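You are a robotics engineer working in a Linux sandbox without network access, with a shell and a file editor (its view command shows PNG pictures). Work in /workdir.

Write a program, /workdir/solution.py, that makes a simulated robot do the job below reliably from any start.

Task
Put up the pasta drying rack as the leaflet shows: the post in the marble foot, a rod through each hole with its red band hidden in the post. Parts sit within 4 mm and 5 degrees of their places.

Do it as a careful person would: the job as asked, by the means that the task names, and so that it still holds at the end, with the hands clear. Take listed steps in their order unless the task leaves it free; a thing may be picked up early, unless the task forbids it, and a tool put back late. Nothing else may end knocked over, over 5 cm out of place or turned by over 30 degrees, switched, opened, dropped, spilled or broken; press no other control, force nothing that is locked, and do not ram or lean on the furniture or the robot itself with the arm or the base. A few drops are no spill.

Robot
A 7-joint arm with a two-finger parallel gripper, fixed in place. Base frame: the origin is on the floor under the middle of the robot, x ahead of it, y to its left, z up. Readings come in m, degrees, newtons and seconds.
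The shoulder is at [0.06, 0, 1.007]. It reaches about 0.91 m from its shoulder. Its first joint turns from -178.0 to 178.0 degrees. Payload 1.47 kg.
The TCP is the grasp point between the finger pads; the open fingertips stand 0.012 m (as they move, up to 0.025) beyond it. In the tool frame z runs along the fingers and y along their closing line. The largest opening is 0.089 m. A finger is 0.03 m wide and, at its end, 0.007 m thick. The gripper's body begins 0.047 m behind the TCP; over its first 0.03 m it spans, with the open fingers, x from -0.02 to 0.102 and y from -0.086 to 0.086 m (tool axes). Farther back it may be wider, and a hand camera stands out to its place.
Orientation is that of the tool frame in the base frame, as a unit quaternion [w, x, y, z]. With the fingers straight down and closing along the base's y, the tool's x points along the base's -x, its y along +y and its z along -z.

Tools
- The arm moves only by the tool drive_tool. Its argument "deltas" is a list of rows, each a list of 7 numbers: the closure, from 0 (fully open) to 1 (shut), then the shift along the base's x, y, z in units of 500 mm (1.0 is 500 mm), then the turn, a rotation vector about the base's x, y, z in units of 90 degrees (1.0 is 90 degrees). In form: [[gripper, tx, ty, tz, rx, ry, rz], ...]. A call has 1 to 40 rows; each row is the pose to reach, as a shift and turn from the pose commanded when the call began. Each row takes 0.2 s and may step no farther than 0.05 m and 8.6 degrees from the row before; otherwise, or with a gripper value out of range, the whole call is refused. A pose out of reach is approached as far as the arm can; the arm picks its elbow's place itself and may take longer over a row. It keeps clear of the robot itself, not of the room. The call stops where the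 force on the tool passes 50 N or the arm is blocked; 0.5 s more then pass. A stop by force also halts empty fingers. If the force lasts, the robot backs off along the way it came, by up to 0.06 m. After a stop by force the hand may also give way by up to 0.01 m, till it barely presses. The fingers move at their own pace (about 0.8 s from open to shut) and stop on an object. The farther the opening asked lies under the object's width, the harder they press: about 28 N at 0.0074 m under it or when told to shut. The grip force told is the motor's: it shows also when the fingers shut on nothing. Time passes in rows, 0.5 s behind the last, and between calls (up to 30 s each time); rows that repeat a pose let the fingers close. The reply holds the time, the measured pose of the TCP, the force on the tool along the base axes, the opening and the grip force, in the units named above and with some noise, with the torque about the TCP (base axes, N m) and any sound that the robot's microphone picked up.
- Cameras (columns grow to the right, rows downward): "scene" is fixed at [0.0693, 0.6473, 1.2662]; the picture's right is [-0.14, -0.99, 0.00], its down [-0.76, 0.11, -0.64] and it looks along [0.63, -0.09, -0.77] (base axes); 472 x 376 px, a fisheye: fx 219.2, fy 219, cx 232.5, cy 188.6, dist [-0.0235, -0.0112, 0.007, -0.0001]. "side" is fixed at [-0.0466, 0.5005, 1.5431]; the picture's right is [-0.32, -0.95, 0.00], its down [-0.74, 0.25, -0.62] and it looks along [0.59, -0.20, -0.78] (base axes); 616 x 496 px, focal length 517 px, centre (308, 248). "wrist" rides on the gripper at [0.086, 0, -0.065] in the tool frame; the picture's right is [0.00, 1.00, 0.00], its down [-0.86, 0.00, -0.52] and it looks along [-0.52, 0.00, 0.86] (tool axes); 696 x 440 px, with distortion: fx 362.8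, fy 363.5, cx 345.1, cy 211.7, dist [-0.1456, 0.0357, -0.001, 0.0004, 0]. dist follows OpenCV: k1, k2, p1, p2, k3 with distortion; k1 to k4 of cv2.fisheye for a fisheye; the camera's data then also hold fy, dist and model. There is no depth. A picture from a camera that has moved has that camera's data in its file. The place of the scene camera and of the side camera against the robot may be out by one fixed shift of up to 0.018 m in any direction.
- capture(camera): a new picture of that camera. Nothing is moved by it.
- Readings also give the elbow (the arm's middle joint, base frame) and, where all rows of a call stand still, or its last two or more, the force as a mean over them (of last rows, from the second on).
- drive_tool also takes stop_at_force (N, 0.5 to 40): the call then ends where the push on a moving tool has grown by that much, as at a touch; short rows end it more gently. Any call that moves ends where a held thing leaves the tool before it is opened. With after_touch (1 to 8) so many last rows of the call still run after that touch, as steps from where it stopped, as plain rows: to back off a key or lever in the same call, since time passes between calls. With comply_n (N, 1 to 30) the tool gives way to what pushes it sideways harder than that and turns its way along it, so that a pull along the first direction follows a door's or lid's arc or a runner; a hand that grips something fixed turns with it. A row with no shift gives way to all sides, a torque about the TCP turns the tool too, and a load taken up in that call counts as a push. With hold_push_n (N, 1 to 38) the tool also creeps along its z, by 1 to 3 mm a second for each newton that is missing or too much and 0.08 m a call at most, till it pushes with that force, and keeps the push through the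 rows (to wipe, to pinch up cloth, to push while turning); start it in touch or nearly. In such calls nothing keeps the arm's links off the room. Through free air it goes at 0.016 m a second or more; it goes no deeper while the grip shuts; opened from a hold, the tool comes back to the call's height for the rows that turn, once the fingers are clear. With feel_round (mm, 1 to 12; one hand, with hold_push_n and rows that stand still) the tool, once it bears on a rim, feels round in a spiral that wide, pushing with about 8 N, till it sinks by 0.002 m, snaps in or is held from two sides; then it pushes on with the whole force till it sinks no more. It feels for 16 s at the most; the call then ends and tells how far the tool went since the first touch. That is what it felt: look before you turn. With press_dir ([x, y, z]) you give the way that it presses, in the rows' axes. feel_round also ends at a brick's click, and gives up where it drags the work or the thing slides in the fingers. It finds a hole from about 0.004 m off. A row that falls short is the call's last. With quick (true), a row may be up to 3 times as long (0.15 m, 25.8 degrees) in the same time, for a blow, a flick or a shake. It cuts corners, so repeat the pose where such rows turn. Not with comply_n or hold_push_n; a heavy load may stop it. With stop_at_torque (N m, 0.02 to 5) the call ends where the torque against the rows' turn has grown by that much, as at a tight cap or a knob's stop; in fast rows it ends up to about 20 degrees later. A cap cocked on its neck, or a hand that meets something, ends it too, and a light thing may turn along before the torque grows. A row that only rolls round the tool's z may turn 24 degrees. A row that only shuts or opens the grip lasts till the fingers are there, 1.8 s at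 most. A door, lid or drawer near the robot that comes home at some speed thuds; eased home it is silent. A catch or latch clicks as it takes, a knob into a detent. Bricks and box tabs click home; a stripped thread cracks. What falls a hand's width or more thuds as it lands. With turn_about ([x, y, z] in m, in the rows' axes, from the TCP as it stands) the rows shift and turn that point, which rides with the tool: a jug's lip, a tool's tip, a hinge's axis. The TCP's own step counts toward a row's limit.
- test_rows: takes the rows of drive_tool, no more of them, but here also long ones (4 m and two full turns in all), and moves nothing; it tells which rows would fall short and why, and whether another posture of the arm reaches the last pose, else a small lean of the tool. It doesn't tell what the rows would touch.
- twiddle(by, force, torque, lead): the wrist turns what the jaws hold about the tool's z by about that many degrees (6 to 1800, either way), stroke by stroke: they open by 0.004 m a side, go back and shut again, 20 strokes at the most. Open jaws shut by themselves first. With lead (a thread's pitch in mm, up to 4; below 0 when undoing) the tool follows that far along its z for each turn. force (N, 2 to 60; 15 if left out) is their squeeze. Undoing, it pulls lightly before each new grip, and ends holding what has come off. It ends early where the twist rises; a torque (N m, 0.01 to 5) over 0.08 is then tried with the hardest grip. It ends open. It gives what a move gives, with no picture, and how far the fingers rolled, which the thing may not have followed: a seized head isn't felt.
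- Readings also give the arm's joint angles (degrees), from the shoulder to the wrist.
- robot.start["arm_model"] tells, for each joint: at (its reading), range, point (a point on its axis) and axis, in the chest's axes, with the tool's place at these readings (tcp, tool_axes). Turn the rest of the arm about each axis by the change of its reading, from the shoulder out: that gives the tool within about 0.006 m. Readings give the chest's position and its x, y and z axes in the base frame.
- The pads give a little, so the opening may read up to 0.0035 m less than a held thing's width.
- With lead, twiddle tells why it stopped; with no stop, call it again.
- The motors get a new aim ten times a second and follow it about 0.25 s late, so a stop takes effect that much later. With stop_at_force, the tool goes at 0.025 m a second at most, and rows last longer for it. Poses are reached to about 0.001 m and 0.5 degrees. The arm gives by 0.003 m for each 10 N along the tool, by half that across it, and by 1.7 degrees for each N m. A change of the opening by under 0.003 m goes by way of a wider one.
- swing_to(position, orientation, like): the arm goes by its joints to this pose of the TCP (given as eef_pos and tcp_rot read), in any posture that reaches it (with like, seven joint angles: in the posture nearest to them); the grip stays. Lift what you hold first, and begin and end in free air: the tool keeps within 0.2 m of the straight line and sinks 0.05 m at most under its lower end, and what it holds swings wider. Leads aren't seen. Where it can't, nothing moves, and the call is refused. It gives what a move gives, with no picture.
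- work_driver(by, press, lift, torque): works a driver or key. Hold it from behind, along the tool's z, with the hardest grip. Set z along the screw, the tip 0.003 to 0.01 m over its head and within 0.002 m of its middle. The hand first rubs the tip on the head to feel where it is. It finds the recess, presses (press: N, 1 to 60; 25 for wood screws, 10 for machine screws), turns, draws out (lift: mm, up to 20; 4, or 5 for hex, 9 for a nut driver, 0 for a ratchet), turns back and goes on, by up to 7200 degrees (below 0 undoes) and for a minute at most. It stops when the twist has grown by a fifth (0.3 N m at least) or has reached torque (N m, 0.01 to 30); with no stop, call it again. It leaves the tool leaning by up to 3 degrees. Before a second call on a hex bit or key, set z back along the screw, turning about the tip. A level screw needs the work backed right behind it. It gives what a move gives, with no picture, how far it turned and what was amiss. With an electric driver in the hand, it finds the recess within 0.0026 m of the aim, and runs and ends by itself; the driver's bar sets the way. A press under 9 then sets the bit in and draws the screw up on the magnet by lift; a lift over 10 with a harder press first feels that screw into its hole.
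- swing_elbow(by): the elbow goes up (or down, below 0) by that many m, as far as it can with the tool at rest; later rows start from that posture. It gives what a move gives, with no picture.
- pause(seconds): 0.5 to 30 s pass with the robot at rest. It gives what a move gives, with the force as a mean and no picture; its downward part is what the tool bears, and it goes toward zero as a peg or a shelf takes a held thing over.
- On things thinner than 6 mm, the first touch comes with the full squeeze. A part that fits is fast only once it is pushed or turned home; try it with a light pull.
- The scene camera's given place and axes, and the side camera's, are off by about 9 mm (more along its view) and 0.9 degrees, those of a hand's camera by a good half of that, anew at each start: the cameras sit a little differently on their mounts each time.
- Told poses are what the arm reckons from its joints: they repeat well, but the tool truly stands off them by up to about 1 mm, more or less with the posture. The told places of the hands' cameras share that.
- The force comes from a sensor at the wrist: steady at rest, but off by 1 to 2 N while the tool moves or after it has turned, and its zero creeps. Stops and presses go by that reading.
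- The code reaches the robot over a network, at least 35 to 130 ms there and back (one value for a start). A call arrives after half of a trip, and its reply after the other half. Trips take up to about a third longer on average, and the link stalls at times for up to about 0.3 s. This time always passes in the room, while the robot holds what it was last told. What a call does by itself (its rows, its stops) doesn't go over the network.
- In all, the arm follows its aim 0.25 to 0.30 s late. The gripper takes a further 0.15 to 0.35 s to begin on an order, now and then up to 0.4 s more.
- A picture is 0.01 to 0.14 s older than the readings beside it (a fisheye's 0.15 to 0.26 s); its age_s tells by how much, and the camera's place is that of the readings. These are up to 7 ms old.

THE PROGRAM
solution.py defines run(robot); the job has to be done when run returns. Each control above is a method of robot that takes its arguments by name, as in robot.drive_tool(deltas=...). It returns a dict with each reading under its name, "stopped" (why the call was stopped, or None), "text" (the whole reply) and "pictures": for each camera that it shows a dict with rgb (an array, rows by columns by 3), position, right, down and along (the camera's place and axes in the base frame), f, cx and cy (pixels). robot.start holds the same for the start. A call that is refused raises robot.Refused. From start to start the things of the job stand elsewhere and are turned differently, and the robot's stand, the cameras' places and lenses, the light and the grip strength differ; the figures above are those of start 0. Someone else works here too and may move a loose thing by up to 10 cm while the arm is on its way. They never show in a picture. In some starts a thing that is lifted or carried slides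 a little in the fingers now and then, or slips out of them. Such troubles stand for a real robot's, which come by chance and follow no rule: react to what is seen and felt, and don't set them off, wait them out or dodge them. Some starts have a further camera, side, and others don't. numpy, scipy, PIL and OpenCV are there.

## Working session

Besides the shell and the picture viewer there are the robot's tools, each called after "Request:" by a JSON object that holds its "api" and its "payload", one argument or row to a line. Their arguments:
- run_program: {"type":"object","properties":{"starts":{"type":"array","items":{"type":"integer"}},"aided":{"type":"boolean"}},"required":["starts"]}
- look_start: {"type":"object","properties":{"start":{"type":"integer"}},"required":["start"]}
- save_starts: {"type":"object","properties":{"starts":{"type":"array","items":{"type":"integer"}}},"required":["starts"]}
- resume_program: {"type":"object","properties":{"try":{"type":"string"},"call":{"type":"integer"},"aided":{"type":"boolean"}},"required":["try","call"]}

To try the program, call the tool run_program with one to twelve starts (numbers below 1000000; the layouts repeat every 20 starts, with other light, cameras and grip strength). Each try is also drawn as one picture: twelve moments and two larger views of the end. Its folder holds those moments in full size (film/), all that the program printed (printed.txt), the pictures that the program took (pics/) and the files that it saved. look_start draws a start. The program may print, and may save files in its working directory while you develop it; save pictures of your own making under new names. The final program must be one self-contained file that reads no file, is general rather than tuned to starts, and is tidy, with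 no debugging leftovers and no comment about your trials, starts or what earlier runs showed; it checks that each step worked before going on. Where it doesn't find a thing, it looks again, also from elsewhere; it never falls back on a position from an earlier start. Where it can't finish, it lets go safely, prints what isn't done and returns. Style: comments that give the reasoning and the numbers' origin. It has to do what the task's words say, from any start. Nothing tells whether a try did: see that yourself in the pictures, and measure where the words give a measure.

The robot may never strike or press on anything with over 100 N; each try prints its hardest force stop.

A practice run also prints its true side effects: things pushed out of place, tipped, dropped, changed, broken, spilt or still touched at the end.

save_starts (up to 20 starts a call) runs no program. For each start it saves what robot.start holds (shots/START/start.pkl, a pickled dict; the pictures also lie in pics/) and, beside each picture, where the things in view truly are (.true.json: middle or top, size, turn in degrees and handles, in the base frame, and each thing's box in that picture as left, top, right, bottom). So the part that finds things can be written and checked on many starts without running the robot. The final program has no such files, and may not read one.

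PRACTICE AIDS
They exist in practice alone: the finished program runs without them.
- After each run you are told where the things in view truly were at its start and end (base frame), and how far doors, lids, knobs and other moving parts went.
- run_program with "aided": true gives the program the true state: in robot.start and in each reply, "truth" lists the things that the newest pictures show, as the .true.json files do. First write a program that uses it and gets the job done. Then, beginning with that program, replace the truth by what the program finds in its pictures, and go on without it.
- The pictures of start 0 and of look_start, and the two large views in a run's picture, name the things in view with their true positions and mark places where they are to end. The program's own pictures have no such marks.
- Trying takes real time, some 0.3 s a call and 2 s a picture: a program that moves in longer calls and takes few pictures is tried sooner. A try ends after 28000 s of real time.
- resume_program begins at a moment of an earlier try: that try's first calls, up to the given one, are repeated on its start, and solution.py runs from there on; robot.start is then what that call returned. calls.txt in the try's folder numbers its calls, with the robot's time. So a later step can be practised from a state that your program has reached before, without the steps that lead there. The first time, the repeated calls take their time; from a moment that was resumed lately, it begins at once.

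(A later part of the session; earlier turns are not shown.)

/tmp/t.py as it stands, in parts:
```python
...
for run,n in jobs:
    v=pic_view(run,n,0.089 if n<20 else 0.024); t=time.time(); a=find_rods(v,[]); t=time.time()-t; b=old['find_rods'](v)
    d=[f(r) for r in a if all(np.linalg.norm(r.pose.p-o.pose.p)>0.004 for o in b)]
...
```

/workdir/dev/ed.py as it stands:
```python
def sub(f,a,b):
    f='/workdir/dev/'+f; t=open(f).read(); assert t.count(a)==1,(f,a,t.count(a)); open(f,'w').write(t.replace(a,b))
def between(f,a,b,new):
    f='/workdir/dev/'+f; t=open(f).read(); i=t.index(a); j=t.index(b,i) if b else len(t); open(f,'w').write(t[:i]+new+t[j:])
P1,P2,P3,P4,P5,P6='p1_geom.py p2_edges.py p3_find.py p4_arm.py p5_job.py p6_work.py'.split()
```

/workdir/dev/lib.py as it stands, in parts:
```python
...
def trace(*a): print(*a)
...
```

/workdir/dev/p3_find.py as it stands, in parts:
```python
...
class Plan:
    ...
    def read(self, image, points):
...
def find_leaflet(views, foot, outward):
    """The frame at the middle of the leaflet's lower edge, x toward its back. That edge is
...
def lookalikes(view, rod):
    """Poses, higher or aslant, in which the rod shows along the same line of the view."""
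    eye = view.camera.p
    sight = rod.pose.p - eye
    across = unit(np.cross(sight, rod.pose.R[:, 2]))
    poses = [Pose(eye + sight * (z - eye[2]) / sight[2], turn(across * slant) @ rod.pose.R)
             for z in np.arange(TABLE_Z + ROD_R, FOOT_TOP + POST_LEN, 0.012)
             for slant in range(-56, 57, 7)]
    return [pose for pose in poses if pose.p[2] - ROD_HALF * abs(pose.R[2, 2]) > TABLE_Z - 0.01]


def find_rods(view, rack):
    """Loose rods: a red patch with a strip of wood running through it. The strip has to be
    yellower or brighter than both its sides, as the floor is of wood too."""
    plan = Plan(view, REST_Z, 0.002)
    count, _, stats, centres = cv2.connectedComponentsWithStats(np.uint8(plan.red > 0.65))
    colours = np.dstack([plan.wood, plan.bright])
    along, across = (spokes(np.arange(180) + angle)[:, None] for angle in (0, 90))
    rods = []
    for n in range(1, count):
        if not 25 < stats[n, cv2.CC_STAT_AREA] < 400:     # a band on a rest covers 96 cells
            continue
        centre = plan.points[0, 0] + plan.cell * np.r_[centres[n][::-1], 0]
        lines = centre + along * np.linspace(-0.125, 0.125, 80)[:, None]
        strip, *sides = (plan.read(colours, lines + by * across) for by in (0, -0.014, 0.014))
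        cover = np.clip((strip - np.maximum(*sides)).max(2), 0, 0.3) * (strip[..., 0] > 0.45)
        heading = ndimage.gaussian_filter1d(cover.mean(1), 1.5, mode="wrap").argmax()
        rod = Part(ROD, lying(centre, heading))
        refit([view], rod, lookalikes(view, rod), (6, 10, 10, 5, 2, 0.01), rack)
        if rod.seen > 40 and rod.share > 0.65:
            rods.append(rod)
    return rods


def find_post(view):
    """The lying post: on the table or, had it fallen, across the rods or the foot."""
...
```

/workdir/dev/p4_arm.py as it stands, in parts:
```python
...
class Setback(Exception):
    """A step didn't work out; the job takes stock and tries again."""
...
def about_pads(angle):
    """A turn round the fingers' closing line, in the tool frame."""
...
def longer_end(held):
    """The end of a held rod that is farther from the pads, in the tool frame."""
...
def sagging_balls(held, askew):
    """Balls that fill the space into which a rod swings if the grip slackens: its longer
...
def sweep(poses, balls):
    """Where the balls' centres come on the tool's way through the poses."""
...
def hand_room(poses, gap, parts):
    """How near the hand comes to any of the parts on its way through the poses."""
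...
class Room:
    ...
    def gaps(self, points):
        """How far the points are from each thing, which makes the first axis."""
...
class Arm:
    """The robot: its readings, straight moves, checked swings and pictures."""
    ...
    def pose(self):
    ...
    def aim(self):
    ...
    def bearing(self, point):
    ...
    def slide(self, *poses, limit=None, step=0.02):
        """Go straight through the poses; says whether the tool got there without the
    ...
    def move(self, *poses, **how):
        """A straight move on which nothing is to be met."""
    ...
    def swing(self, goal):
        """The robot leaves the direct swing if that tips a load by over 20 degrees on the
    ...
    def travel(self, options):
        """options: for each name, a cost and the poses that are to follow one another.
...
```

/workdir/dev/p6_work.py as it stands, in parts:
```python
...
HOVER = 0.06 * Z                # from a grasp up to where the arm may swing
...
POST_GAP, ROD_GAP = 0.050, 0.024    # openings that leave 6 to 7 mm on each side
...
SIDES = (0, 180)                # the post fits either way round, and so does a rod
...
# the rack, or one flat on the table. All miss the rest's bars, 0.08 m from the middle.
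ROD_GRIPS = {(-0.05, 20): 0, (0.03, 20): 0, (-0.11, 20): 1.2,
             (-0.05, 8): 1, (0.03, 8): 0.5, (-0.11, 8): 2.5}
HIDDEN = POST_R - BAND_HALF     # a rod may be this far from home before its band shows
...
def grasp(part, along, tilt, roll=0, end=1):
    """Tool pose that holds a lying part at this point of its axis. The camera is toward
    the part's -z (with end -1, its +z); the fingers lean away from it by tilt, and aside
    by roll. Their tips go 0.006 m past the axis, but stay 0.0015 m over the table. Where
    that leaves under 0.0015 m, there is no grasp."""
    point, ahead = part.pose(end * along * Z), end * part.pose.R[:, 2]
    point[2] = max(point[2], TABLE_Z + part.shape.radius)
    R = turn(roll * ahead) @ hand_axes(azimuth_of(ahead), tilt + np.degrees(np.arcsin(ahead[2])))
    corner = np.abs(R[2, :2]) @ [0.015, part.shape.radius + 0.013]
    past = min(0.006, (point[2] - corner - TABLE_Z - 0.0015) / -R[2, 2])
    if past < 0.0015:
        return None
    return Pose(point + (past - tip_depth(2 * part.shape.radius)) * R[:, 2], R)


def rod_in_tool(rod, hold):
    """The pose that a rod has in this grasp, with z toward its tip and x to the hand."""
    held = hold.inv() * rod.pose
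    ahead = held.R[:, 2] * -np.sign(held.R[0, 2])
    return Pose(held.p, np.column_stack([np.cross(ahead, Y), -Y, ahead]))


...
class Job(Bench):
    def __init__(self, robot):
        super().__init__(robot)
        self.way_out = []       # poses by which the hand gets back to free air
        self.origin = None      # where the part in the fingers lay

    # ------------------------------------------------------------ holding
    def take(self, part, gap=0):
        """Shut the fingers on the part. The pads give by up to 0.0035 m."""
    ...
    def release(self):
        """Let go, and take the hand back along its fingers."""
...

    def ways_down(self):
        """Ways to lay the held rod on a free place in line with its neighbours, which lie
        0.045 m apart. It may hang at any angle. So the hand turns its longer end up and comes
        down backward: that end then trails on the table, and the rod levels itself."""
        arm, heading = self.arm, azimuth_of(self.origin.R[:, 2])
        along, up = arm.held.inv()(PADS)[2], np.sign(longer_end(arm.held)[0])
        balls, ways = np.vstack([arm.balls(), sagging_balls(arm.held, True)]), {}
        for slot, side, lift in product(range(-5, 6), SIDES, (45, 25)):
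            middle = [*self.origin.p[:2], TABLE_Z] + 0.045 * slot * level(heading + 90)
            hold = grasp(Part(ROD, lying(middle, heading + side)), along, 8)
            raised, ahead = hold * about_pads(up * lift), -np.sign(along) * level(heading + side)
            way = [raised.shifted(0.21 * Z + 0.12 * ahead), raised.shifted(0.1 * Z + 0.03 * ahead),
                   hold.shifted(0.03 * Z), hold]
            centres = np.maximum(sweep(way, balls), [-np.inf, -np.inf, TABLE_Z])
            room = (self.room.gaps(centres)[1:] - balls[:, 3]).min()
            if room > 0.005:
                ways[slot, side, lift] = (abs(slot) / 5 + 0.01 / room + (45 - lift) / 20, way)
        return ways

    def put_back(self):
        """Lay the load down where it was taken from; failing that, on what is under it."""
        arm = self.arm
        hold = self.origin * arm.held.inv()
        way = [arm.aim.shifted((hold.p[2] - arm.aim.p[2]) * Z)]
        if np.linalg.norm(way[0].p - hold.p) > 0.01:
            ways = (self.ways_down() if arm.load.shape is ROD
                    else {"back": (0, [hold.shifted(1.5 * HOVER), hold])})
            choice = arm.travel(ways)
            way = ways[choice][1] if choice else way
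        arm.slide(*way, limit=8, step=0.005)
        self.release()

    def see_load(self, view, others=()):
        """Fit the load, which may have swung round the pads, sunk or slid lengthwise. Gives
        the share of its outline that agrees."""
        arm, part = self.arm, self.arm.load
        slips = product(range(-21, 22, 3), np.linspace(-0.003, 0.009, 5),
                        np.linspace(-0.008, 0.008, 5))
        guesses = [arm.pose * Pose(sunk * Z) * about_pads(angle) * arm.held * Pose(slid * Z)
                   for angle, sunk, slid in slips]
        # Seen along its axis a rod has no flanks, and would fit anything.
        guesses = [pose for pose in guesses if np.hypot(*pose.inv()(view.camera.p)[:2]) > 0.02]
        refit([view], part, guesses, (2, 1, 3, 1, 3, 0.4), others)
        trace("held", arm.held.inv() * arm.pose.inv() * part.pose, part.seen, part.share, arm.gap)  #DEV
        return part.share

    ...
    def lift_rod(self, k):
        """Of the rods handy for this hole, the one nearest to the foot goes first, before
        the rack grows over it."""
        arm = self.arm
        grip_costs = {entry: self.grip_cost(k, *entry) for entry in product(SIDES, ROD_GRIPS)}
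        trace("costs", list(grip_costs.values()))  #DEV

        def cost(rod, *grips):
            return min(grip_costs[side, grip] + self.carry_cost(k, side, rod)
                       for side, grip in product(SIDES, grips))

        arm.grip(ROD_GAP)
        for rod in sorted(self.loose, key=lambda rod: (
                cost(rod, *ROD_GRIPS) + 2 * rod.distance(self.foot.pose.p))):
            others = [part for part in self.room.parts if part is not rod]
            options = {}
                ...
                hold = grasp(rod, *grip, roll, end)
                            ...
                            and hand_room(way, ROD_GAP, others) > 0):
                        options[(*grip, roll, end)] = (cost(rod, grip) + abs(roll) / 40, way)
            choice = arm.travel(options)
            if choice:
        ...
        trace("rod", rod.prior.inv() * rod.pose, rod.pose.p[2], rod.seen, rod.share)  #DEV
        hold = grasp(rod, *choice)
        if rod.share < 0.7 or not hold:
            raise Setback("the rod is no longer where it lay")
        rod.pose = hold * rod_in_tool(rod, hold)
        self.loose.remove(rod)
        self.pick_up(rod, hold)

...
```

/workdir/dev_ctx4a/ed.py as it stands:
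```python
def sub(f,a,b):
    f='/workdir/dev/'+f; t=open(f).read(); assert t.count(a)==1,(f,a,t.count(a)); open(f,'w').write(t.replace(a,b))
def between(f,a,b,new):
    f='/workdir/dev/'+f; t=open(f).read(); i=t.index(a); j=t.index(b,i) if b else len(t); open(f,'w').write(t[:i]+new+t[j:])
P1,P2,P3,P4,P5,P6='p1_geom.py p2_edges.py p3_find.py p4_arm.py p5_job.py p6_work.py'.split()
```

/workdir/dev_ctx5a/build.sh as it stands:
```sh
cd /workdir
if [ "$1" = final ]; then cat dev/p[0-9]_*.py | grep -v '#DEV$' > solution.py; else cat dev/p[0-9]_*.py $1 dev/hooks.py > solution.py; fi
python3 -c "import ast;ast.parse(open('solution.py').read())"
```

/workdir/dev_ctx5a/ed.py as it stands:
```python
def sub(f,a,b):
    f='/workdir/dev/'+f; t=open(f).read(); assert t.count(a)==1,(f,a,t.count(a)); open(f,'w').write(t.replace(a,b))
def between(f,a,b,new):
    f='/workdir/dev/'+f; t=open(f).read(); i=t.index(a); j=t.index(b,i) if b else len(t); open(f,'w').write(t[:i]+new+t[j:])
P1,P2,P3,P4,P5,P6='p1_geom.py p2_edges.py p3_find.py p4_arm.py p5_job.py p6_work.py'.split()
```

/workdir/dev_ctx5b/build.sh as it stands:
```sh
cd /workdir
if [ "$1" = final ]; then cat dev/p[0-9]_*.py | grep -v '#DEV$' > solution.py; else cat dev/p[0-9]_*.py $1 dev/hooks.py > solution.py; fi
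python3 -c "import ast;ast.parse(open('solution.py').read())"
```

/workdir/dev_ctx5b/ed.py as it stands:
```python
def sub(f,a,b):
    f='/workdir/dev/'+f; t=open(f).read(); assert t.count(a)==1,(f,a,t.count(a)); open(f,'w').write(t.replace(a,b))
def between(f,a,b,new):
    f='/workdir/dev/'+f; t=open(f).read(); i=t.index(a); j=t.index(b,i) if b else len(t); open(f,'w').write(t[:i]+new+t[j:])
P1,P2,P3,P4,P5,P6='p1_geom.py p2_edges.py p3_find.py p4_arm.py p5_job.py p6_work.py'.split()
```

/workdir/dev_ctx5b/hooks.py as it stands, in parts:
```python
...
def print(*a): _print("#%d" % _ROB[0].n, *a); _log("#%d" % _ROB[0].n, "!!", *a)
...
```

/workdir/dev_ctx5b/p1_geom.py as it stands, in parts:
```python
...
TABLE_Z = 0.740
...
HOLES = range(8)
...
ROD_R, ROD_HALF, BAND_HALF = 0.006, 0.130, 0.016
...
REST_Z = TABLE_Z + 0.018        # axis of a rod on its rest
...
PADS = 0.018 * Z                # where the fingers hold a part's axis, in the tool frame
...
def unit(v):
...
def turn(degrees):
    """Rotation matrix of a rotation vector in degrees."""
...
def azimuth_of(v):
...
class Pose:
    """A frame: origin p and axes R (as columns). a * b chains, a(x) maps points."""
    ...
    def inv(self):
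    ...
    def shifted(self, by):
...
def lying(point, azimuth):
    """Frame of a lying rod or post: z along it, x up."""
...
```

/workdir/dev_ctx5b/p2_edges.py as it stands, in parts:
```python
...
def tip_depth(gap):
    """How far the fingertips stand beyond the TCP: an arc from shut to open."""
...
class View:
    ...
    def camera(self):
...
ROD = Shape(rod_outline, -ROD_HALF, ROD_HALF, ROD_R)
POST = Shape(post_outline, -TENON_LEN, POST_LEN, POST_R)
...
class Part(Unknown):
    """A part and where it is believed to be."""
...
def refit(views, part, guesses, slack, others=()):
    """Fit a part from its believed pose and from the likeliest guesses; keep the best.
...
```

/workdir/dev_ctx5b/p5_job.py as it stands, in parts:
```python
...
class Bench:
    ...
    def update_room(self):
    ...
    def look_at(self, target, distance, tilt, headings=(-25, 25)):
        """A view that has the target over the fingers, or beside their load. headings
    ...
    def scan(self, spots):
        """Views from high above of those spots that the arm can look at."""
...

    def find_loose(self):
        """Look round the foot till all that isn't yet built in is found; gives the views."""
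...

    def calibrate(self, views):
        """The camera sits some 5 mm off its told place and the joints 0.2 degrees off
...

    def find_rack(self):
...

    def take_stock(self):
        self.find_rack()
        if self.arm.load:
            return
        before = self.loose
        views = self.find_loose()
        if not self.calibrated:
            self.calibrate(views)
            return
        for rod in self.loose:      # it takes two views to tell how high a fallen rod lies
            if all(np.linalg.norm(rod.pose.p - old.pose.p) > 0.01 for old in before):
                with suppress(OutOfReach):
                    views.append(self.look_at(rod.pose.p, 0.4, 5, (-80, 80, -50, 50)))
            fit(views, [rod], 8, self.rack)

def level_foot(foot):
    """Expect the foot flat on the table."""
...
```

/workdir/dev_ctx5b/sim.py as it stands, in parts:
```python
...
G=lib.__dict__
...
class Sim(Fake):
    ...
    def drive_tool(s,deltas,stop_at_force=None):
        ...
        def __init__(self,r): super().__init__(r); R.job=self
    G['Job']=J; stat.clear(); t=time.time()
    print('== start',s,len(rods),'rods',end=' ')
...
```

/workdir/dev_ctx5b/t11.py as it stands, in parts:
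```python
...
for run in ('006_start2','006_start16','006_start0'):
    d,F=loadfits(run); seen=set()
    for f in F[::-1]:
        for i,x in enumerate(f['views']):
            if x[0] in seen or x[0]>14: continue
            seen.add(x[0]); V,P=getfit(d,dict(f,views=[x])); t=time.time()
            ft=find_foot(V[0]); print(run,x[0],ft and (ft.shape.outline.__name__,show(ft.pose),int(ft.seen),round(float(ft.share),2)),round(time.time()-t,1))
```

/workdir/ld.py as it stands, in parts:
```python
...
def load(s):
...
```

View /workdir/pics/m.png

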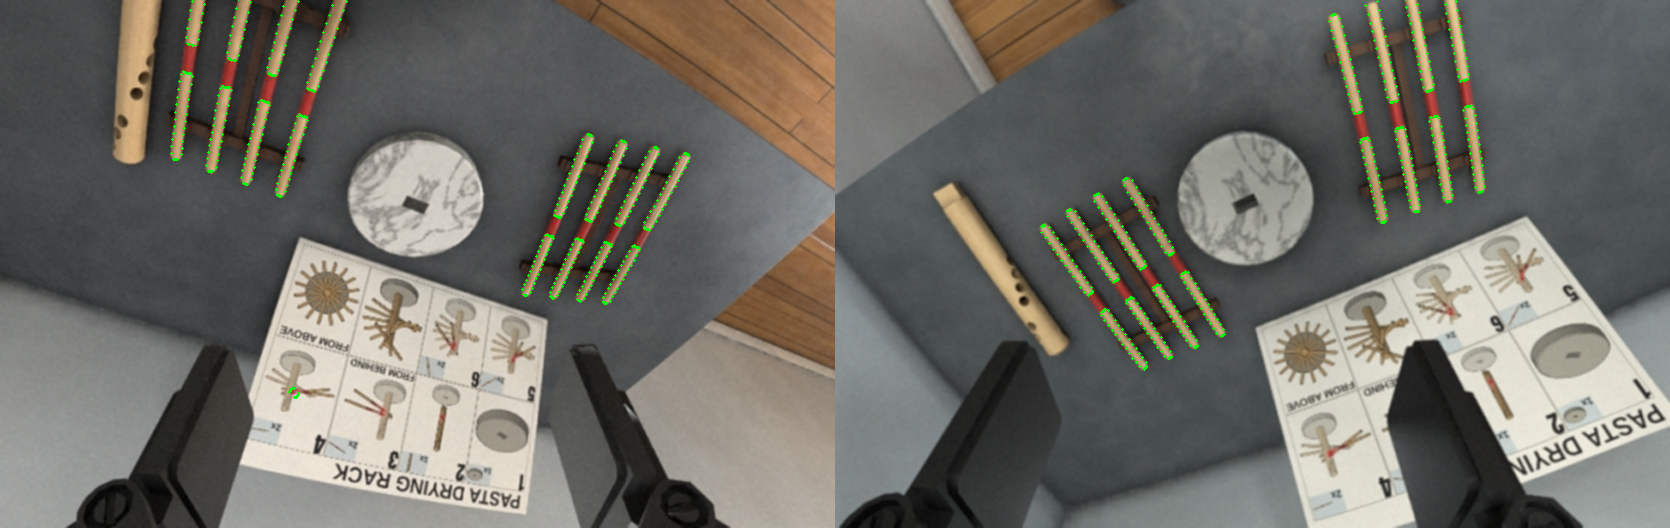

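```bash
cd /workdir; cat > /tmp/e.py <<'EOF'
from ed import *
sub(P3,'''    """Poses, higher or aslant, in which the rod shows along the same line of the view."""
    eye = view.camera.p
    sight = rod.pose.p - eye
''','''    """Poses, higher or aslant, in which the rod shows along the same line of the view.
    Left out are those in the table, and those seen nearly end on, which fit anything."""
    eye = view.camera.p
    sight = unit(rod.pose.p - eye)
''')
sub(P3,'''    return [pose for pose in poses if pose.p[2] - ROD_HALF * abs(pose.R[2, 2]) > TABLE_Z - 0.01]
''','''    return [pose for pose in poses if abs(pose.R[:, 2] @ sight) < 0.85
            and pose.p[2] - ROD_HALF * abs(pose.R[2, 2]) > TABLE_Z - 0.01]
''')
sub(P3,'''def find_rods(view, rack):
    """Loose rods: a red patch with a strip of wood running through it. The strip has to be
    yellower or brighter than both its sides, as the floor is of wood too."""''','''def find_rods(view, rack):
    """Loose rods: a red patch with a strip of wood running through it. The strip has to be
    yellower or brighter than both its sides, as the floor is of wood too. They lie level
    till there is a rack; from then on one may have fallen on anything."""''')
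sub(P3,'''        refit([view], rod, lookalikes(view, rod), (6, 10, 10, 5, 2, 0.01), rack)
''','''        guesses = lookalikes(view, rod) if rack else []
        refit([view], rod, guesses, (6, 10, 10, 5, 2, 0.01), rack)
''')
between(P5,'    def find_loose(self','    def calibrate(self','''    def confirm_rod(self, rod, view):
        """One view tells little of how high a fallen rod lies, so a rod at a new place gets
        a look from each of its sides. Says whether these agree."""
        if not self.standing or is_among(rod, self.loose, 0.01):
            return True
        views = [view]
        for side in (-90, 90):
            heading = azimuth_of(rod.pose.R[:, 2]) + side - self.arm.bearing(rod.pose.p)
            with suppress(OutOfReach):
                views.append(self.look_at(rod.pose.p, 0.4, 0, np.add([-10, 10, -40, 40], heading)))
        refit(views, rod, lookalikes(view, rod), (10, 10, 10, 5, 5, 0.01), self.rack)
        trace("confirm", rod.pose.p * 1000, rod.pose.R[:, 2], len(views), rod.seen, rod.share)  #DEV
        return rod.share > 0.6

    def find_loose(self):
        """Look round the foot till all that isn't yet built in is found; gives the views."""
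        centre, outward = self.foot.pose.p, self.arm.bearing(self.foot.pose.p)
        spots = [(0, 0), (-0.08, -0.28), (-0.08, 0.28), (-0.2, 0), (0.05, -0.4), (0.05, 0.4),
                 (-0.25, -0.4), (-0.25, 0.4)]
        post, rods, views = self.post if self.standing else None, [], []
        for view in self.scan(centre + turn(Z * outward) @ [*spot, 0] for spot in spots):
            views.append(view)
            post = post or find_post(view)
            for rod in find_rods(view, self.rack):
                # The closer look may move it onto one that is known.
                known = partial(is_among, rod, [*rods, *self.placed.values()])
                if not known(0.022) and self.confirm_rod(rod, view) and not known(0.01):
                    rods.append(rod)
            if post and len(rods) + len(self.placed) >= len(HOLES):
                break
        self.post, self.loose, self.room.floor = post, rods, TABLE_Z
        self.room.leaflet = find_leaflet(views, self.foot, outward) or self.room.leaflet
        self.update_room()
        trace("survey", self.foot.pose, self.room.leaflet, len(self.loose), self.post and self.post.pose(0.117 * Z))  #DEV
        return views

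''')
between(P5,'    def take_stock(self','def level_foot','''    def take_stock(self):
        self.find_rack()
        if not self.arm.load:
            views = self.find_loose()
            if not self.calibrated:
                self.calibrate(views)


def is_among(rod, rods, within):
    return any(np.linalg.norm(rod.pose.p - other.pose.p) < within for other in rods)


''')
EOF
cd dev; PYTHONPATH=.:$PYTHONPATH python3 /tmp/e.py; cd ..; sed -i 's/find_rods(v,\[\])/find_rods(v,[Part(ROD,Pose())])/' /tmp/t.py; python3 /tmp/t.py | grep -v '\[\]$'; grep -h survey runs/01[46]*/trace.txt | head -0; for d in runs/01[46]_start*; do n=$(grep -c survey $d/trace.txt); [ $n -gt 1 ] && { echo $d; grep survey $d/trace.txt | sed 's/.*> </</; s/740.0 | 0.00 0.00//' | cut -d'>' -f1 | tr '\n' ' '; echo; }; done
```

```text
016_start45 197 3 2 1.1s ['[148. 218. 751.] -2 67 1.00']
014_start40 4 8 7 2.7s ['[741. 259. 755.] -1 47 1.00']
014_start43 8 6 5 2.4s ['[449.  34. 758.] 0 46 1.00']
014_start48 8 8 7 3.3s ['[ 413. -333.  756.] -0 51 1.00']
016_start53 8 8 8 3.1s ['[262. 499. 779.] -5 69 1.00']
016_start58 8 8 8 3.0s ['[741. 158. 752.] 1 76 1.00']
runs/014_start37
<660.4 -115.5  -7.87 <660.4 -115.5  -7.87 <660.4 -115.5  -7.87 
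runs/014_start45
<481.2 499.7  43.47 <481.2 499.7  43.47 <481.2 499.7  43.47 <481.2 499.7  43.47 <481.2 499.7  43.47 <481.2 499.7  43.47 <481.2 499.7  43.47 <481.2 499.7  43.47 
runs/014_start48
<661.3 -73.1  -11.52 <661.3 -73.1  -11.52 
runs/014_start49
<639.3 527.6  50.25 <639.3 527.6  50.25 <639.3 527.6  50.25 
runs/016_start45
<544.0 434.1  43.49 <543.9 441.8  42.73 <543.9 441.8  42.73 <546.1 443.8  42.73 <543.9 441.8  42.73 <550.9 438.7  42.73 <543.9 441.8  42.73 
runs/016_start50
<639.4 493.9  41.08 <642.3 479.9  43.30 <637.5 485.0  43.30 
runs/016_start52
<656.9 -38.6  1.78 <660.3 -32.1  2.35 
runs/016_start55
<630.2 -190.3  -11.01 <624.9 -183.1  -10.44 
```

```bash
cd /workdir; cat > /tmp/e.py <<'EOF'
from ed import *
between(P5,'    def confirm_rod(self','        views = [view]','''    def confirm_rod(self, rod, view):
        """One view tells little of how high a fallen rod lies, so it gets a look from each
        of its sides. Says whether these agree."""
''')
between(P5,'            for rod in find_rods(view, self.rack):','            if post and len(rods)','''            known = [*rods, *self.placed.values()]
            for rod in find_rods(view, self.rack):
                rod = twin(rod, self.loose, 0.01) or rod
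                # Rods lie 0.045 m apart on their rests; half of that tells them apart.
                if not twin(rod, known, 0.022):
                    sure = rod in self.loose or not self.standing or self.confirm_rod(rod, view)
                    if sure and not twin(rod, known + rods, 0.01):
                        rods.append(rod)
''')
between(P5,'def is_among','def level_foot','''def twin(rod, rods, within):
    """That one of the rods which lies at this rod's place, if any."""
    return next((other for other in rods
                 if np.linalg.norm(rod.pose.p - other.pose.p) < within), None)


''')
sub(P6,'''        hold = grasp(rod, *choice)
        if rod.share < 0.7 or not hold:
            raise Setback("the rod is no longer where it lay")
        rod.pose = hold * rod_in_tool(rod, hold)
        self.loose.remove(rod)
''','''        hold = grasp(rod, *choice)
        self.loose.remove(rod)
        if rod.share < 0.7 or not hold:
            raise Setback("the rod is no longer where it lay")
        rod.pose = hold * rod_in_tool(rod, hold)
''')
sub(P6,'''    by roll. Their tips go 0.006 m past the axis, but stay 0.0015 m over the table. Where
    that leaves under 0.0015 m, there is no grasp."""''','''    by roll. Their tips go 0.006 m past the axis, but stay 0.0015 m over the table. There is
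    no grasp unless 0.005 m of their width gets 0.0015 m past it."""''')
sub(P6,'''    if past < 0.0015:
''','''    if past + 0.01 * abs(np.tan(np.radians(tilt))) < 0.0015:
''')
sub(P6,'''ROD_GRIPS = {(-0.05, 20): 0, (0.03, 20): 0, (-0.11, 20): 1.2,
''','''ROD_GRIPS = {(-0.05, 20): 0, (0.03, 20): 0, (-0.11, 20): 1.2, (-0.11, 32): 2.5,
''')
sub(P6,'''                        options[(*grip, roll, end)] = (cost(rod, grip) + abs(roll) / 40, way)
''','''                        flaws = abs(roll) / 40 + shallowness(rod, hold)
                        options[(*grip, roll, end)] = (cost(rod, grip) + flaws, way)
''')
sub(P6,'''def rod_in_tool(rod, hold):''','''def shallowness(part, hold):
    """A cost for a grasp with the very fingertips: 1 if 0.004 m of its depth is lacking."""
    return (np.hypot(*part.pose.inv()(hold(PADS))[:2]) / 0.004) ** 2


def rod_in_tool(rod, hold):''')
EOF
cd dev; PYTHONPATH=.:$PYTHONPATH python3 /tmp/e.py; cd ..; cat > /tmp/t3.py <<'EOF'
import sys; sys.path.insert(0,'/workdir/dev')
from lib import *
for z in (REST_Z,0.746):
    rod=Part(ROD,lying(z*Z,0))
    for tilt in (8,20,32):
        for roll in (0,15):
            h=grasp(rod,-0.05,tilt,roll); print(z,tilt,roll,h and (round(shallowness(rod,h),2), h.inv()(rod.pose(-0.05*Z)).round(4)))
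post=Part(POST,lying(0.758*Z,0))
for tilt in (-35,-25,-15,-5,5):
    h=grasp(post,0.115,tilt); print(tilt,h and (tip_depth(0.036)-h.inv()(post.pose(0.115*Z))[2]).round(4))
EOF
python3 /tmp/t3.py
```

```text
0.758 8 0 (np.float64(0.0), array([0.    , 0.    , 0.0183]))
0.758 8 15 (np.float64(0.0), array([-0.    ,  0.    ,  0.0183]))
0.758 20 0 (np.float64(0.0), array([0.    , 0.    , 0.0183]))
0.758 20 15 (np.float64(0.0), array([-0.    ,  0.    ,  0.0183]))
0.758 32 0 (np.float64(0.0), array([0.    , 0.    , 0.0183]))
0.758 32 15 (np.float64(0.1), array([0.    , 0.    , 0.0195]))
0.746 8 0 (np.float64(0.9), array([0.    , 0.    , 0.0218]))
0.746 8 15 None
0.746 20 0 (np.float64(2.65), array([0.    , 0.    , 0.0249]))
0.746 20 15 None
0.746 32 0 (np.float64(4.8), array([0.    , 0.    , 0.0283]))
0.746 32 15 None
-35 0.006
-25 0.006
-15 0.006
-5 0.006
5 0.006
```

```bash
cd /workdir; cat > /tmp/e.py <<'EOF'
from ed import *
sub(P6,'(-0.11, 32): 2.5','(-0.105, 32): 2.5')
sub(P6,'''        """Of the rods handy for this hole, the one nearest to the foot goes first, before
        the rack grows over it."""''','''        """A fallen rod goes first, as it may lie on others. Then, of those handy for this
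        hole, the one nearest to the foot, before the rack grows over it."""''')
sub(P6,'''        for rod in sorted(self.loose, key=lambda rod: (
                cost(''','''        for rod in sorted(self.loose, key=lambda rod: (
                abs(rod.pose.p[2] - REST_Z) < 0.006,
                cost(''')
EOF
cd dev; PYTHONPATH=.:$PYTHONPATH python3 /tmp/e.py; cd ..
cat > dev/faults.py <<'EOF'


# ---- practice only: my own fault injection (opens the fingers in a carry, or takes a rod askew)
_F = {"done": set(), "rng": None, "drop": False}
_pick, _best = Job.pick_up, Arm.best_route
def _pick_up(self, part, hold):
    arm = self.arm
    k = len(self.placed)
    if _F["rng"] is None: _F["rng"] = np.random.default_rng(int(abs(arm.mount.pose.p.sum()) * 1e6) + 1)
    rng = _F["rng"]
    _F["drop"] = False
    if part.shape is not ROD or k in _F["done"]:
        return _pick(self, part, hold)
    _F["done"].add(k)
    u = rng.random()
    nominal = hold.inv() * part.pose
    if u < 0.22 and longer_end(nominal)[0] < 0 and abs(part.pose.p[2] - REST_Z) < 0.004:
        phi = rng.uniform(35, 68)
        h2 = (hold * about_pads(phi)).shifted(0.002 * Z)
        way = [h2.shifted(HOVER), h2, h2.shifted(0.16 * Z), hold.shifted(0.2 * Z)]
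        if hand_room(way, ROD_GAP, self.rack) > 0.015 and arm.travel({"fault": (0, way)}):
            print("FAULT pivot", k, round(phi))
            self.way_out, self.origin = [way[0]], part.pose
            arm.slide(h2, limit=6, step=0.005)
            self.take(part)
            arm.move(*way[2:], step=0.008)
            arm.held, self.way_out = nominal, []
            return
    _pick(self, part, hold)
    _F["drop"] = u > 0.6
Job.pick_up = _pick_up
def _best_route(self, goal):
    way = _best(self, goal)
    if way and _F["drop"] and self.load:
        _F["drop"] = False
        qs = np.array([self.joints, *way])
        s = np.r_[0, np.cumsum(np.abs(np.diff(qs, axis=0)).max(1))]
        f = min(1, _F["rng"].uniform(0.1, 1.2))
        for q in qs[1:][s[1:] < f * s[-1]]: self.swing(q)
        with suppress(self.robot.Refused):
            self.swing(np.array([np.interp(f * s[-1], s, c) for c in qs.T]))
        print("FAULT drop", round(f, 2), self.load.pose.p.round(3))
        self.robot.drive_tool(deltas=[[0.75, 0, 0, 0, 0, 0, 0]] * 2)
        self.read(self.robot.drive_tool(deltas=[[1, 0, 0, 0, 0, 0, 0]] * 2))
    return way
Arm.best_route = _best_route
_run0 = run
def run(robot):
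    _F.update(done=set(), rng=None, drop=False)
    _run0(robot)
EOF
cat > /tmp/t4.py <<'EOF'
# dry test of ways_down: make each first sight_hole report askew
import sys; sys.path.insert(0,'/workdir/dev'); 
src=open('/workdir/dev/sim.py').read()
src=src.replace("    G['Job']=J;","""        seen=set()
        def sight_hole(self,k,wide):
            side=super().sight_hole(k,wide)
            if k not in self.seen:
                self.seen.add(k); arm=self.arm; arm.askew=True; t=time.time(); w=self.ways_down(); t1=time.time()-t; q=R.q.copy()
                c=arm.travel(w); print('\\n k',k,'along %.2f'%arm.held.inv()(PADS)[2],len(w),c,'%.1f %.1f'%(t1,time.time()-t),end='')
                if c: print(' tip at top',w[c][1][0](longer_end(arm.held)).round(2),end='')
                arm.askew=False; arm.swing(q)
            return side
    G['Job']=J;""")
exec(src)
EOF
cd dev; (python3 /tmp/t4.py 5 2 > /tmp/a.txt 2>&1 & python3 /tmp/t4.py 0 3 > /tmp/b.txt 2>&1; wait); cat /tmp/a.txt /tmp/b.txt
```

```text
Traceback (most recent call last):
  File "/tmp/t4.py", line 14, in <module>
    exec(src)
    ~~~~^^^^^
  File "<string>", line 56, in <module>
  File "/workdir/ld.py", line 3, in load
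    return pickle.load(open(f'shots/{s}/start.pkl','rb'))
                       ~~~~^^^^^^^^^^^^^^^^^^^^^^^^^^^^^
FileNotFoundError: [Errno 2] No such file or directory: 'shots/5/start.pkl'
Traceback (most recent call last):
  File "/tmp/t4.py", line 14, in <module>
    exec(src)
    ~~~~^^^^^
  File "<string>", line 56, in <module>
  File "/workdir/ld.py", line 3, in load
    return pickle.load(open(f'shots/{s}/start.pkl','rb'))
                       ~~~~^^^^^^^^^^^^^^^^^^^^^^^^^^^^^
FileNotFoundError: [Errno 2] No such file or directory: 'shots/0/start.pkl'
```

```bash
cd /workdir; (python3 /tmp/t4.py 5 2 > /tmp/a.txt 2>&1 & python3 /tmp/t4.py 0 3 > /tmp/b.txt 2>&1; wait); cat /tmp/a.txt /tmp/b.txt | grep -v ^left
```

```text
== start 5 8 rods 
 k 0 along -0.05 2 None 0.1 0.1
 k 1 along -0.05 3 None 0.1 0.2
 k 2 along -0.05 4 None 0.1 0.2
 k 3 along -0.05 8 (-5, 0, 45) 0.1 1.3 tip at top [0.78 0.27 1.06]
 k 4 along -0.05 13 (4, 180, 45) 0.1 1.6 tip at top [0.78 0.27 1.06]
 k 5 along -0.05 19 (4, 180, 45) 0.1 1.9 tip at top [0.81 0.24 1.06]
 k 6 along -0.05 27 (1, 180, 45) 0.1 2.5 tip at top [0.74 0.3  1.06]
 k 7 along 0.03 14 None 0.1 0.5The rack is up.
   calls 292 deg 6870 {1: 27, 'max': 2.24, 2: 19, (0.03, True): 11, 'pieces': 64.0, 'over': 2.1, 'off': 1.9, 3: 2, (0.018, True): 1} cpu 55
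== start 2 8 rods 
 k 0 along -0.05 11 (0, 180, 45) 0.1 1.6 tip at top [0.24 0.32 1.06]
 k 1 along -0.05 8 (1, 0, 45) 0.1 1.8 tip at top [0.64 0.13 1.06]
 k 2 along -0.05 17 (0, 180, 45) 0.1 1.9 tip at top [0.26 0.36 1.06]
 k 3 along -0.05 8 (-5, 180, 45) 0.1 1.0 tip at top [ 0.22 -0.4   1.06]
 k 4 along -0.05 16 (-4, 180, 45) 0.1 2.6 tip at top [ 0.24 -0.39  1.09]
 k 5 along -0.05 24 (0, 0, 45) 0.1 3.6 tip at top [ 0.2  -0.26  1.06]
 k 6 along -0.05 32 (0, 0, 45) 0.1 4.5 tip at top [ 0.2  -0.31  1.06]
 k 7 along -0.05 24 (0, 0, 45) 0.1 3.1 tip at top [0.28 0.4  1.06]The rack is up.
   calls 287 deg 6163 {1: 32, 'max': 2.42, 2: 16, (0.03, True): 15, 'pieces': 74.0, 'over': 2.1, 'off': 0.0, 3: 2, (0.035, False): 1} cpu 82
== start 0 8 rods 
 k 0 along -0.05 9 (5, 0, 45) 0.1 1.1 tip at top [0.47 0.8  1.06]
 k 1 along -0.05 13 (4, 0, 45) 0.1 1.5 tip at top [0.47 0.8  1.06]
 k 2 along -0.05 19 (3, 0, 45) 0.1 1.6 tip at top [0.47 0.8  1.06]
 k 3 along -0.05 24 (1, 0, 45) 0.1 1.6 tip at top [0.49 0.77 1.06]
 k 4 along -0.11 2 None 0.1 0.1
 k 5 along -0.05 12 (-3, 0, 45) 0.1 0.8 tip at top [0.96 0.35 1.06]
 k 6 along -0.05 18 (0, 0, 45) 0.1 1.2 tip at top [0.89 0.42 1.06]
 k 7 along -0.05 25 (0, 0, 45) 0.1 1.3 tip at top [0.92 0.39 1.06]The rack is up.
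   calls 285 deg 7178 {1: 22, 'max': 2.8, 2: 20, (0.03, True): 14, 'pieces': 64.0, 'over': 3.6, 'off': 0.0, 3: 7, (0.018, True): 1} cpu 51
== start 3 8 rods 
 k 0 along -0.05 16 (0, 0, 45) 0.1 2.4 tip at top [0.22 0.01 1.06]
 k 1 along -0.05 18 (0, 0, 45) 0.1 2.7 tip at top [0.23 0.06 1.06]
 k 2 along -0.05 26 (0, 0, 45) 0.1 3.3 tip at top [0.24 0.1  1.06]
 k 3 along -0.05 34 (0, 0, 45) 0.1 4.5 tip at top [0.24 0.15 1.06]
 k 4 along -0.05 8 (-5, 0, 45) 0.1 1.1 tip at top [ 0.69 -0.55  1.06]
 k 5 along -0.05 12 (-4, 0, 45) 0.1 1.4 tip at top [ 0.69 -0.55  1.06]
 k 6 along -0.05 20 (0, 180, 45) 0.1 2.0 tip at top [ 0.69 -0.41  1.06]
 k 7 along -0.05 28 (0, 0, 45) 0.1 2.9 tip at top [ 0.69 -0.46  1.06]The rack is up.
   calls 291 deg 6701 {1: 22, 'max': 2.75, 2: 25, (0.03, True): 15, 'pieces': 65.0, 'over': 2.0, 'off': 0.2, (0.035, False): 1, 3: 3} cpu 81
```

```bash
cd /workdir; cat > /tmp/e.py <<'EOF'
from ed import *
between(P6,'    def ways_down(self','    def see_load(self','''    def ways_down(self):
        """Ways to lay the held rod where a part has been taken from. It may hang at any angle.
        So the hand turns its longer end up and comes down backward: that end then trails on
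        the table, and the rod levels itself."""
        arm = self.arm
        along, up = arm.held.inv()(PADS)[2], np.sign(longer_end(arm.held)[0])
        balls, ways = np.vstack([arm.balls(), sagging_balls(arm.held, True)]), {}
        for place, shift, side, lift in product(self.vacated, (-0.04, 0.04), SIDES, (45, 25)):
            rod = Part(ROD, place * Pose(shift * Z, turn(X * side)))
            hold, ahead = grasp(rod, along, 8), -np.sign(along) * rod.pose.R[:, 2]
            raised = hold * about_pads(up * lift)
            way = [raised.shifted(0.21 * Z + 0.12 * ahead), raised.shifted(0.1 * Z + 0.03 * ahead),
                   hold.shifted(0.03 * Z), hold]
            centres = np.maximum(sweep(way, balls), [-np.inf, -np.inf, TABLE_Z])
            room = (self.room.gaps(centres)[1:] - balls[:, 3]).min()
            if room > 0.005:
                ways[place, shift, side, lift] = (0.01 / room + (45 - lift) / 20, way)
        return ways

    def put_back(self):
        """Lay the load down on a free place. It goes straight down if it is still over its
        own, or if there is no other way."""
        arm = self.arm
        hold = self.origin * arm.held.inv()
        way = [arm.aim.shifted((hold.p[2] - arm.aim.p[2]) * Z)]
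        if np.linalg.norm(way[0].p - hold.p) > 0.01:
            ways = (self.ways_down() if arm.load.shape is ROD
                    else {"back": (0, [hold.shifted(1.5 * HOVER), hold])})
            choice = arm.travel(ways)
            way = ways[choice][1] if choice else way
        arm.slide(*way, limit=6, step=0.005)
        self.release()

''')
sub(P6,'''        self.origin = None      # where the part in the fingers lay
''','''        self.origin = None      # where the part in the fingers lay
        self.vacated = []       # places on the table that parts have been taken from
''')
sub(P6,'''        self.take(part)
        arm.move(hold.shifted(HOVER), step=0.008)
''','''        self.take(part)
        x, y, _ = part.pose((part.shape.low + part.shape.high) / 2 * Z)
        self.vacated.append(lying([x, y, TABLE_Z], azimuth_of(part.pose.R[:, 2])))
        arm.move(hold.shifted(HOVER), step=0.008)
''')
EOF
cd dev; PYTHONPATH=.:$PYTHONPATH python3 /tmp/e.py; cd ..; sed -i "s/len(w),c,/len(w),c and (self.vacated.index(c[0]),c[1:]),/" /tmp/t4.py;  (python3 /tmp/t4.py 5 2 > /tmp/a.txt 2>&1 & python3 /tmp/t4.py 0 16 > /tmp/b.txt 2>&1; wait); cat /tmp/a.txt /tmp/b.txt | grep -v ^left | cut -c1-100
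```

```text
== start 5 8 rods 
 k 0 along -0.05 8 (0, (-0.04, 0, 45)) 0.0 1.6 tip at top [0.73 0.25 1.06]
 k 1 along -0.05 8 (0, (-0.04, 0, 45)) 0.1 1.2 tip at top [0.73 0.25 1.06]
 k 2 along -0.05 10 (0, (-0.04, 0, 45)) 0.1 1.8 tip at top [0.73 0.25 1.06]
 k 3 along -0.05 12 (0, (-0.04, 0, 45)) 0.1 1.6 tip at top [0.73 0.25 1.06]
 k 4 along -0.05 17 (0, (-0.04, 0, 45)) 0.1 2.1 tip at top [0.73 0.25 1.06]
 k 5 along -0.05 22 (0, (-0.04, 0, 45)) 0.1 2.6 tip at top [0.73 0.25 1.06]
 k 6 along -0.05 29 (0, (-0.04, 0, 45)) 0.1 3.3 tip at top [0.73 0.25 1.06]
 k 7 along 0.03 37 (0, (-0.04, 0, 45)) 0.1 4.6 tip at top [ 0.43 -0.05  1.07]The rack is up.
   calls 322 deg 8178 {1: 27, 'max': 2.08, 2: 21, (0.03, True): 13, 'pieces': 94.0, 'over': 10.9, 'o
== start 2 8 rods 
 k 0 along -0.05 16 (0, (-0.04, 180, 45)) 0.0 2.5 tip at top [ 0.2  -0.34  1.06]
 k 1 along -0.05 14 (0, (-0.04, 180, 45)) 0.0 2.3 tip at top [ 0.2  -0.35  1.06]
 k 2 along -0.05 20 (0, (-0.04, 180, 45)) 0.1 3.2 tip at top [ 0.2  -0.35  1.06]
 k 3 along -0.05 20 (0, (-0.04, 180, 45)) 0.1 2.7 tip at top [ 0.2  -0.34  1.06]
 k 4 along -0.05 26 (0, (-0.04, 180, 45)) 0.1 3.9 tip at top [ 0.23 -0.34  1.09]
 k 5 along -0.05 34 (0, (-0.04, 180, 45)) 0.1 4.5 tip at top [ 0.2  -0.35  1.06]
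 k 6 along -0.05 42 (7, (0.04, 0, 45)) 0.1 5.2 tip at top [ 0.16 -0.31  1.06]
 k 7 along -0.05 47 (7, (0.04, 0, 45)) 0.1 7.2 tip at top [ 0.16 -0.31  1.06]The rack is up.
   calls 287 deg 6041 {1: 31, 'max': 2.43, 2: 16, (0.03, True): 14, 'pieces': 74.0, 'over': 3.1, 'of
== start 0 8 rods 
 k 0 along -0.05 13 (0, (-0.04, 0, 45)) 0.0 1.7 tip at top [0.88 0.25 1.06]
 k 1 along -0.05 14 (0, (-0.04, 0, 45)) 0.1 1.9 tip at top [0.88 0.25 1.06]
 k 2 along -0.05 16 (0, (-0.04, 0, 45)) 0.1 2.0 tip at top [0.88 0.25 1.06]
 k 3 along -0.05 18 (0, (-0.04, 0, 45)) 0.1 1.6 tip at top [0.88 0.25 1.06]
 k 4 along -0.11 10 (0, (-0.04, 0, 45)) 0.1 1.0 tip at top [0.87 0.24 1.09]
 k 5 along -0.05 19 (0, (-0.04, 0, 45)) 0.1 1.7 tip at top [0.88 0.25 1.06]
 k 6 along -0.05 22 (0, (-0.04, 0, 45)) 0.1 1.9 tip at top [0.88 0.25 1.06]
 k 7 along -0.05 26 (0, (-0.04, 0, 45)) 0.1 2.3 tip at top [0.88 0.25 1.06]The rack is up.
   calls 297 deg 8098 {1: 22, 'max': 2.8, 2: 23, (0.03, True): 15, 'pieces': 76.0, 'over': 10.0, 'of
== start 16 8 rods 
 k 0 along -0.05 14 (0, (-0.04, 180, 45)) 0.0 1.8 tip at top [ 0.15 -0.4   1.06]
 k 1 along -0.05 14 (0, (-0.04, 180, 45)) 0.0 1.8 tip at top [ 0.15 -0.4   1.06]
 k 2 along -0.05 22 (0, (-0.04, 180, 45)) 0.1 2.5 tip at top [ 0.15 -0.39  1.06]
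 k 3 along 0.03 28 (0, (-0.04, 0, 45)) 0.1 3.3 tip at top [ 0.19 -0.39  1.09]
 k 4 along 0.03 36 (0, (-0.04, 0, 45)) 0.1 4.2 tip at top [ 0.19 -0.39  1.09]
 k 5 along -0.05 42 (6, (0.04, 0, 45)) 0.1 4.8 tip at top [ 0.13 -0.32  1.06]
 k 6 along -0.05 50 (3, (-0.04, 0, 45)) 0.1 9.6 tip at top [0.24 0.11 1.06]
 k 7 along -0.05 56 (8, (0.04, 0, 45)) 0.1 5.8 tip at top [0.13 0.16 1.06]The rack is up.
   calls 290 deg 5156 {1: 28, 'max': 2.33, 2: 24, (0.03, True): 16, 'pieces': 61.0, 'over': 2.8, 'of
```

```bash
cd /workdir; cat > /tmp/e.py <<'EOF'
from ed import *
sub(P6,'for place, shift, side, lift in product(self.vacated, (-0.04, 0.04), SIDES, (45, 25)):','for place, shift, side in product(self.vacated, (-0.04, 0.04), SIDES):')
sub(P6,'about_pads(up * lift)','about_pads(up * 45)')
sub(P6,'''                ways[place, shift, side, lift] = (0.01 / room + (45 - lift) / 20, way)
''','''                cost = 0.005 / room + 2 * np.linalg.norm(hold.p - arm.aim.p)
                ways[place, shift, side] = (cost, way)
''')
sub(P6,'''        """Ways to lay the held rod where a part has been taken from. It may hang at any angle.
        So the hand turns its longer end up and comes down backward: that end then trails on
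        the table, and the rod levels itself."""''','''        """Ways to lay the held rod where a part has been taken from. It may have sunk by 0 to
        90 degrees. So the hand turns it up by half of that, and comes down backward: its
        longer end then trails on the table, and the rod levels itself."""''')
EOF
cd dev; PYTHONPATH=.:$PYTHONPATH python3 /tmp/e.py; cd ..; python3 dev/sim.py 7 | grep -v ^left; sh dev/build.sh dev/faults.py
```

```text
== start 7 8 rods The rack is up.
   calls 245 deg 5080 {1: 18, 'max': 2.76, 2: 19, 3: 3, (0.03, True): 8, 'pieces': 27.0, 'over': 1.1, 'off': 0.0} cpu 66
```

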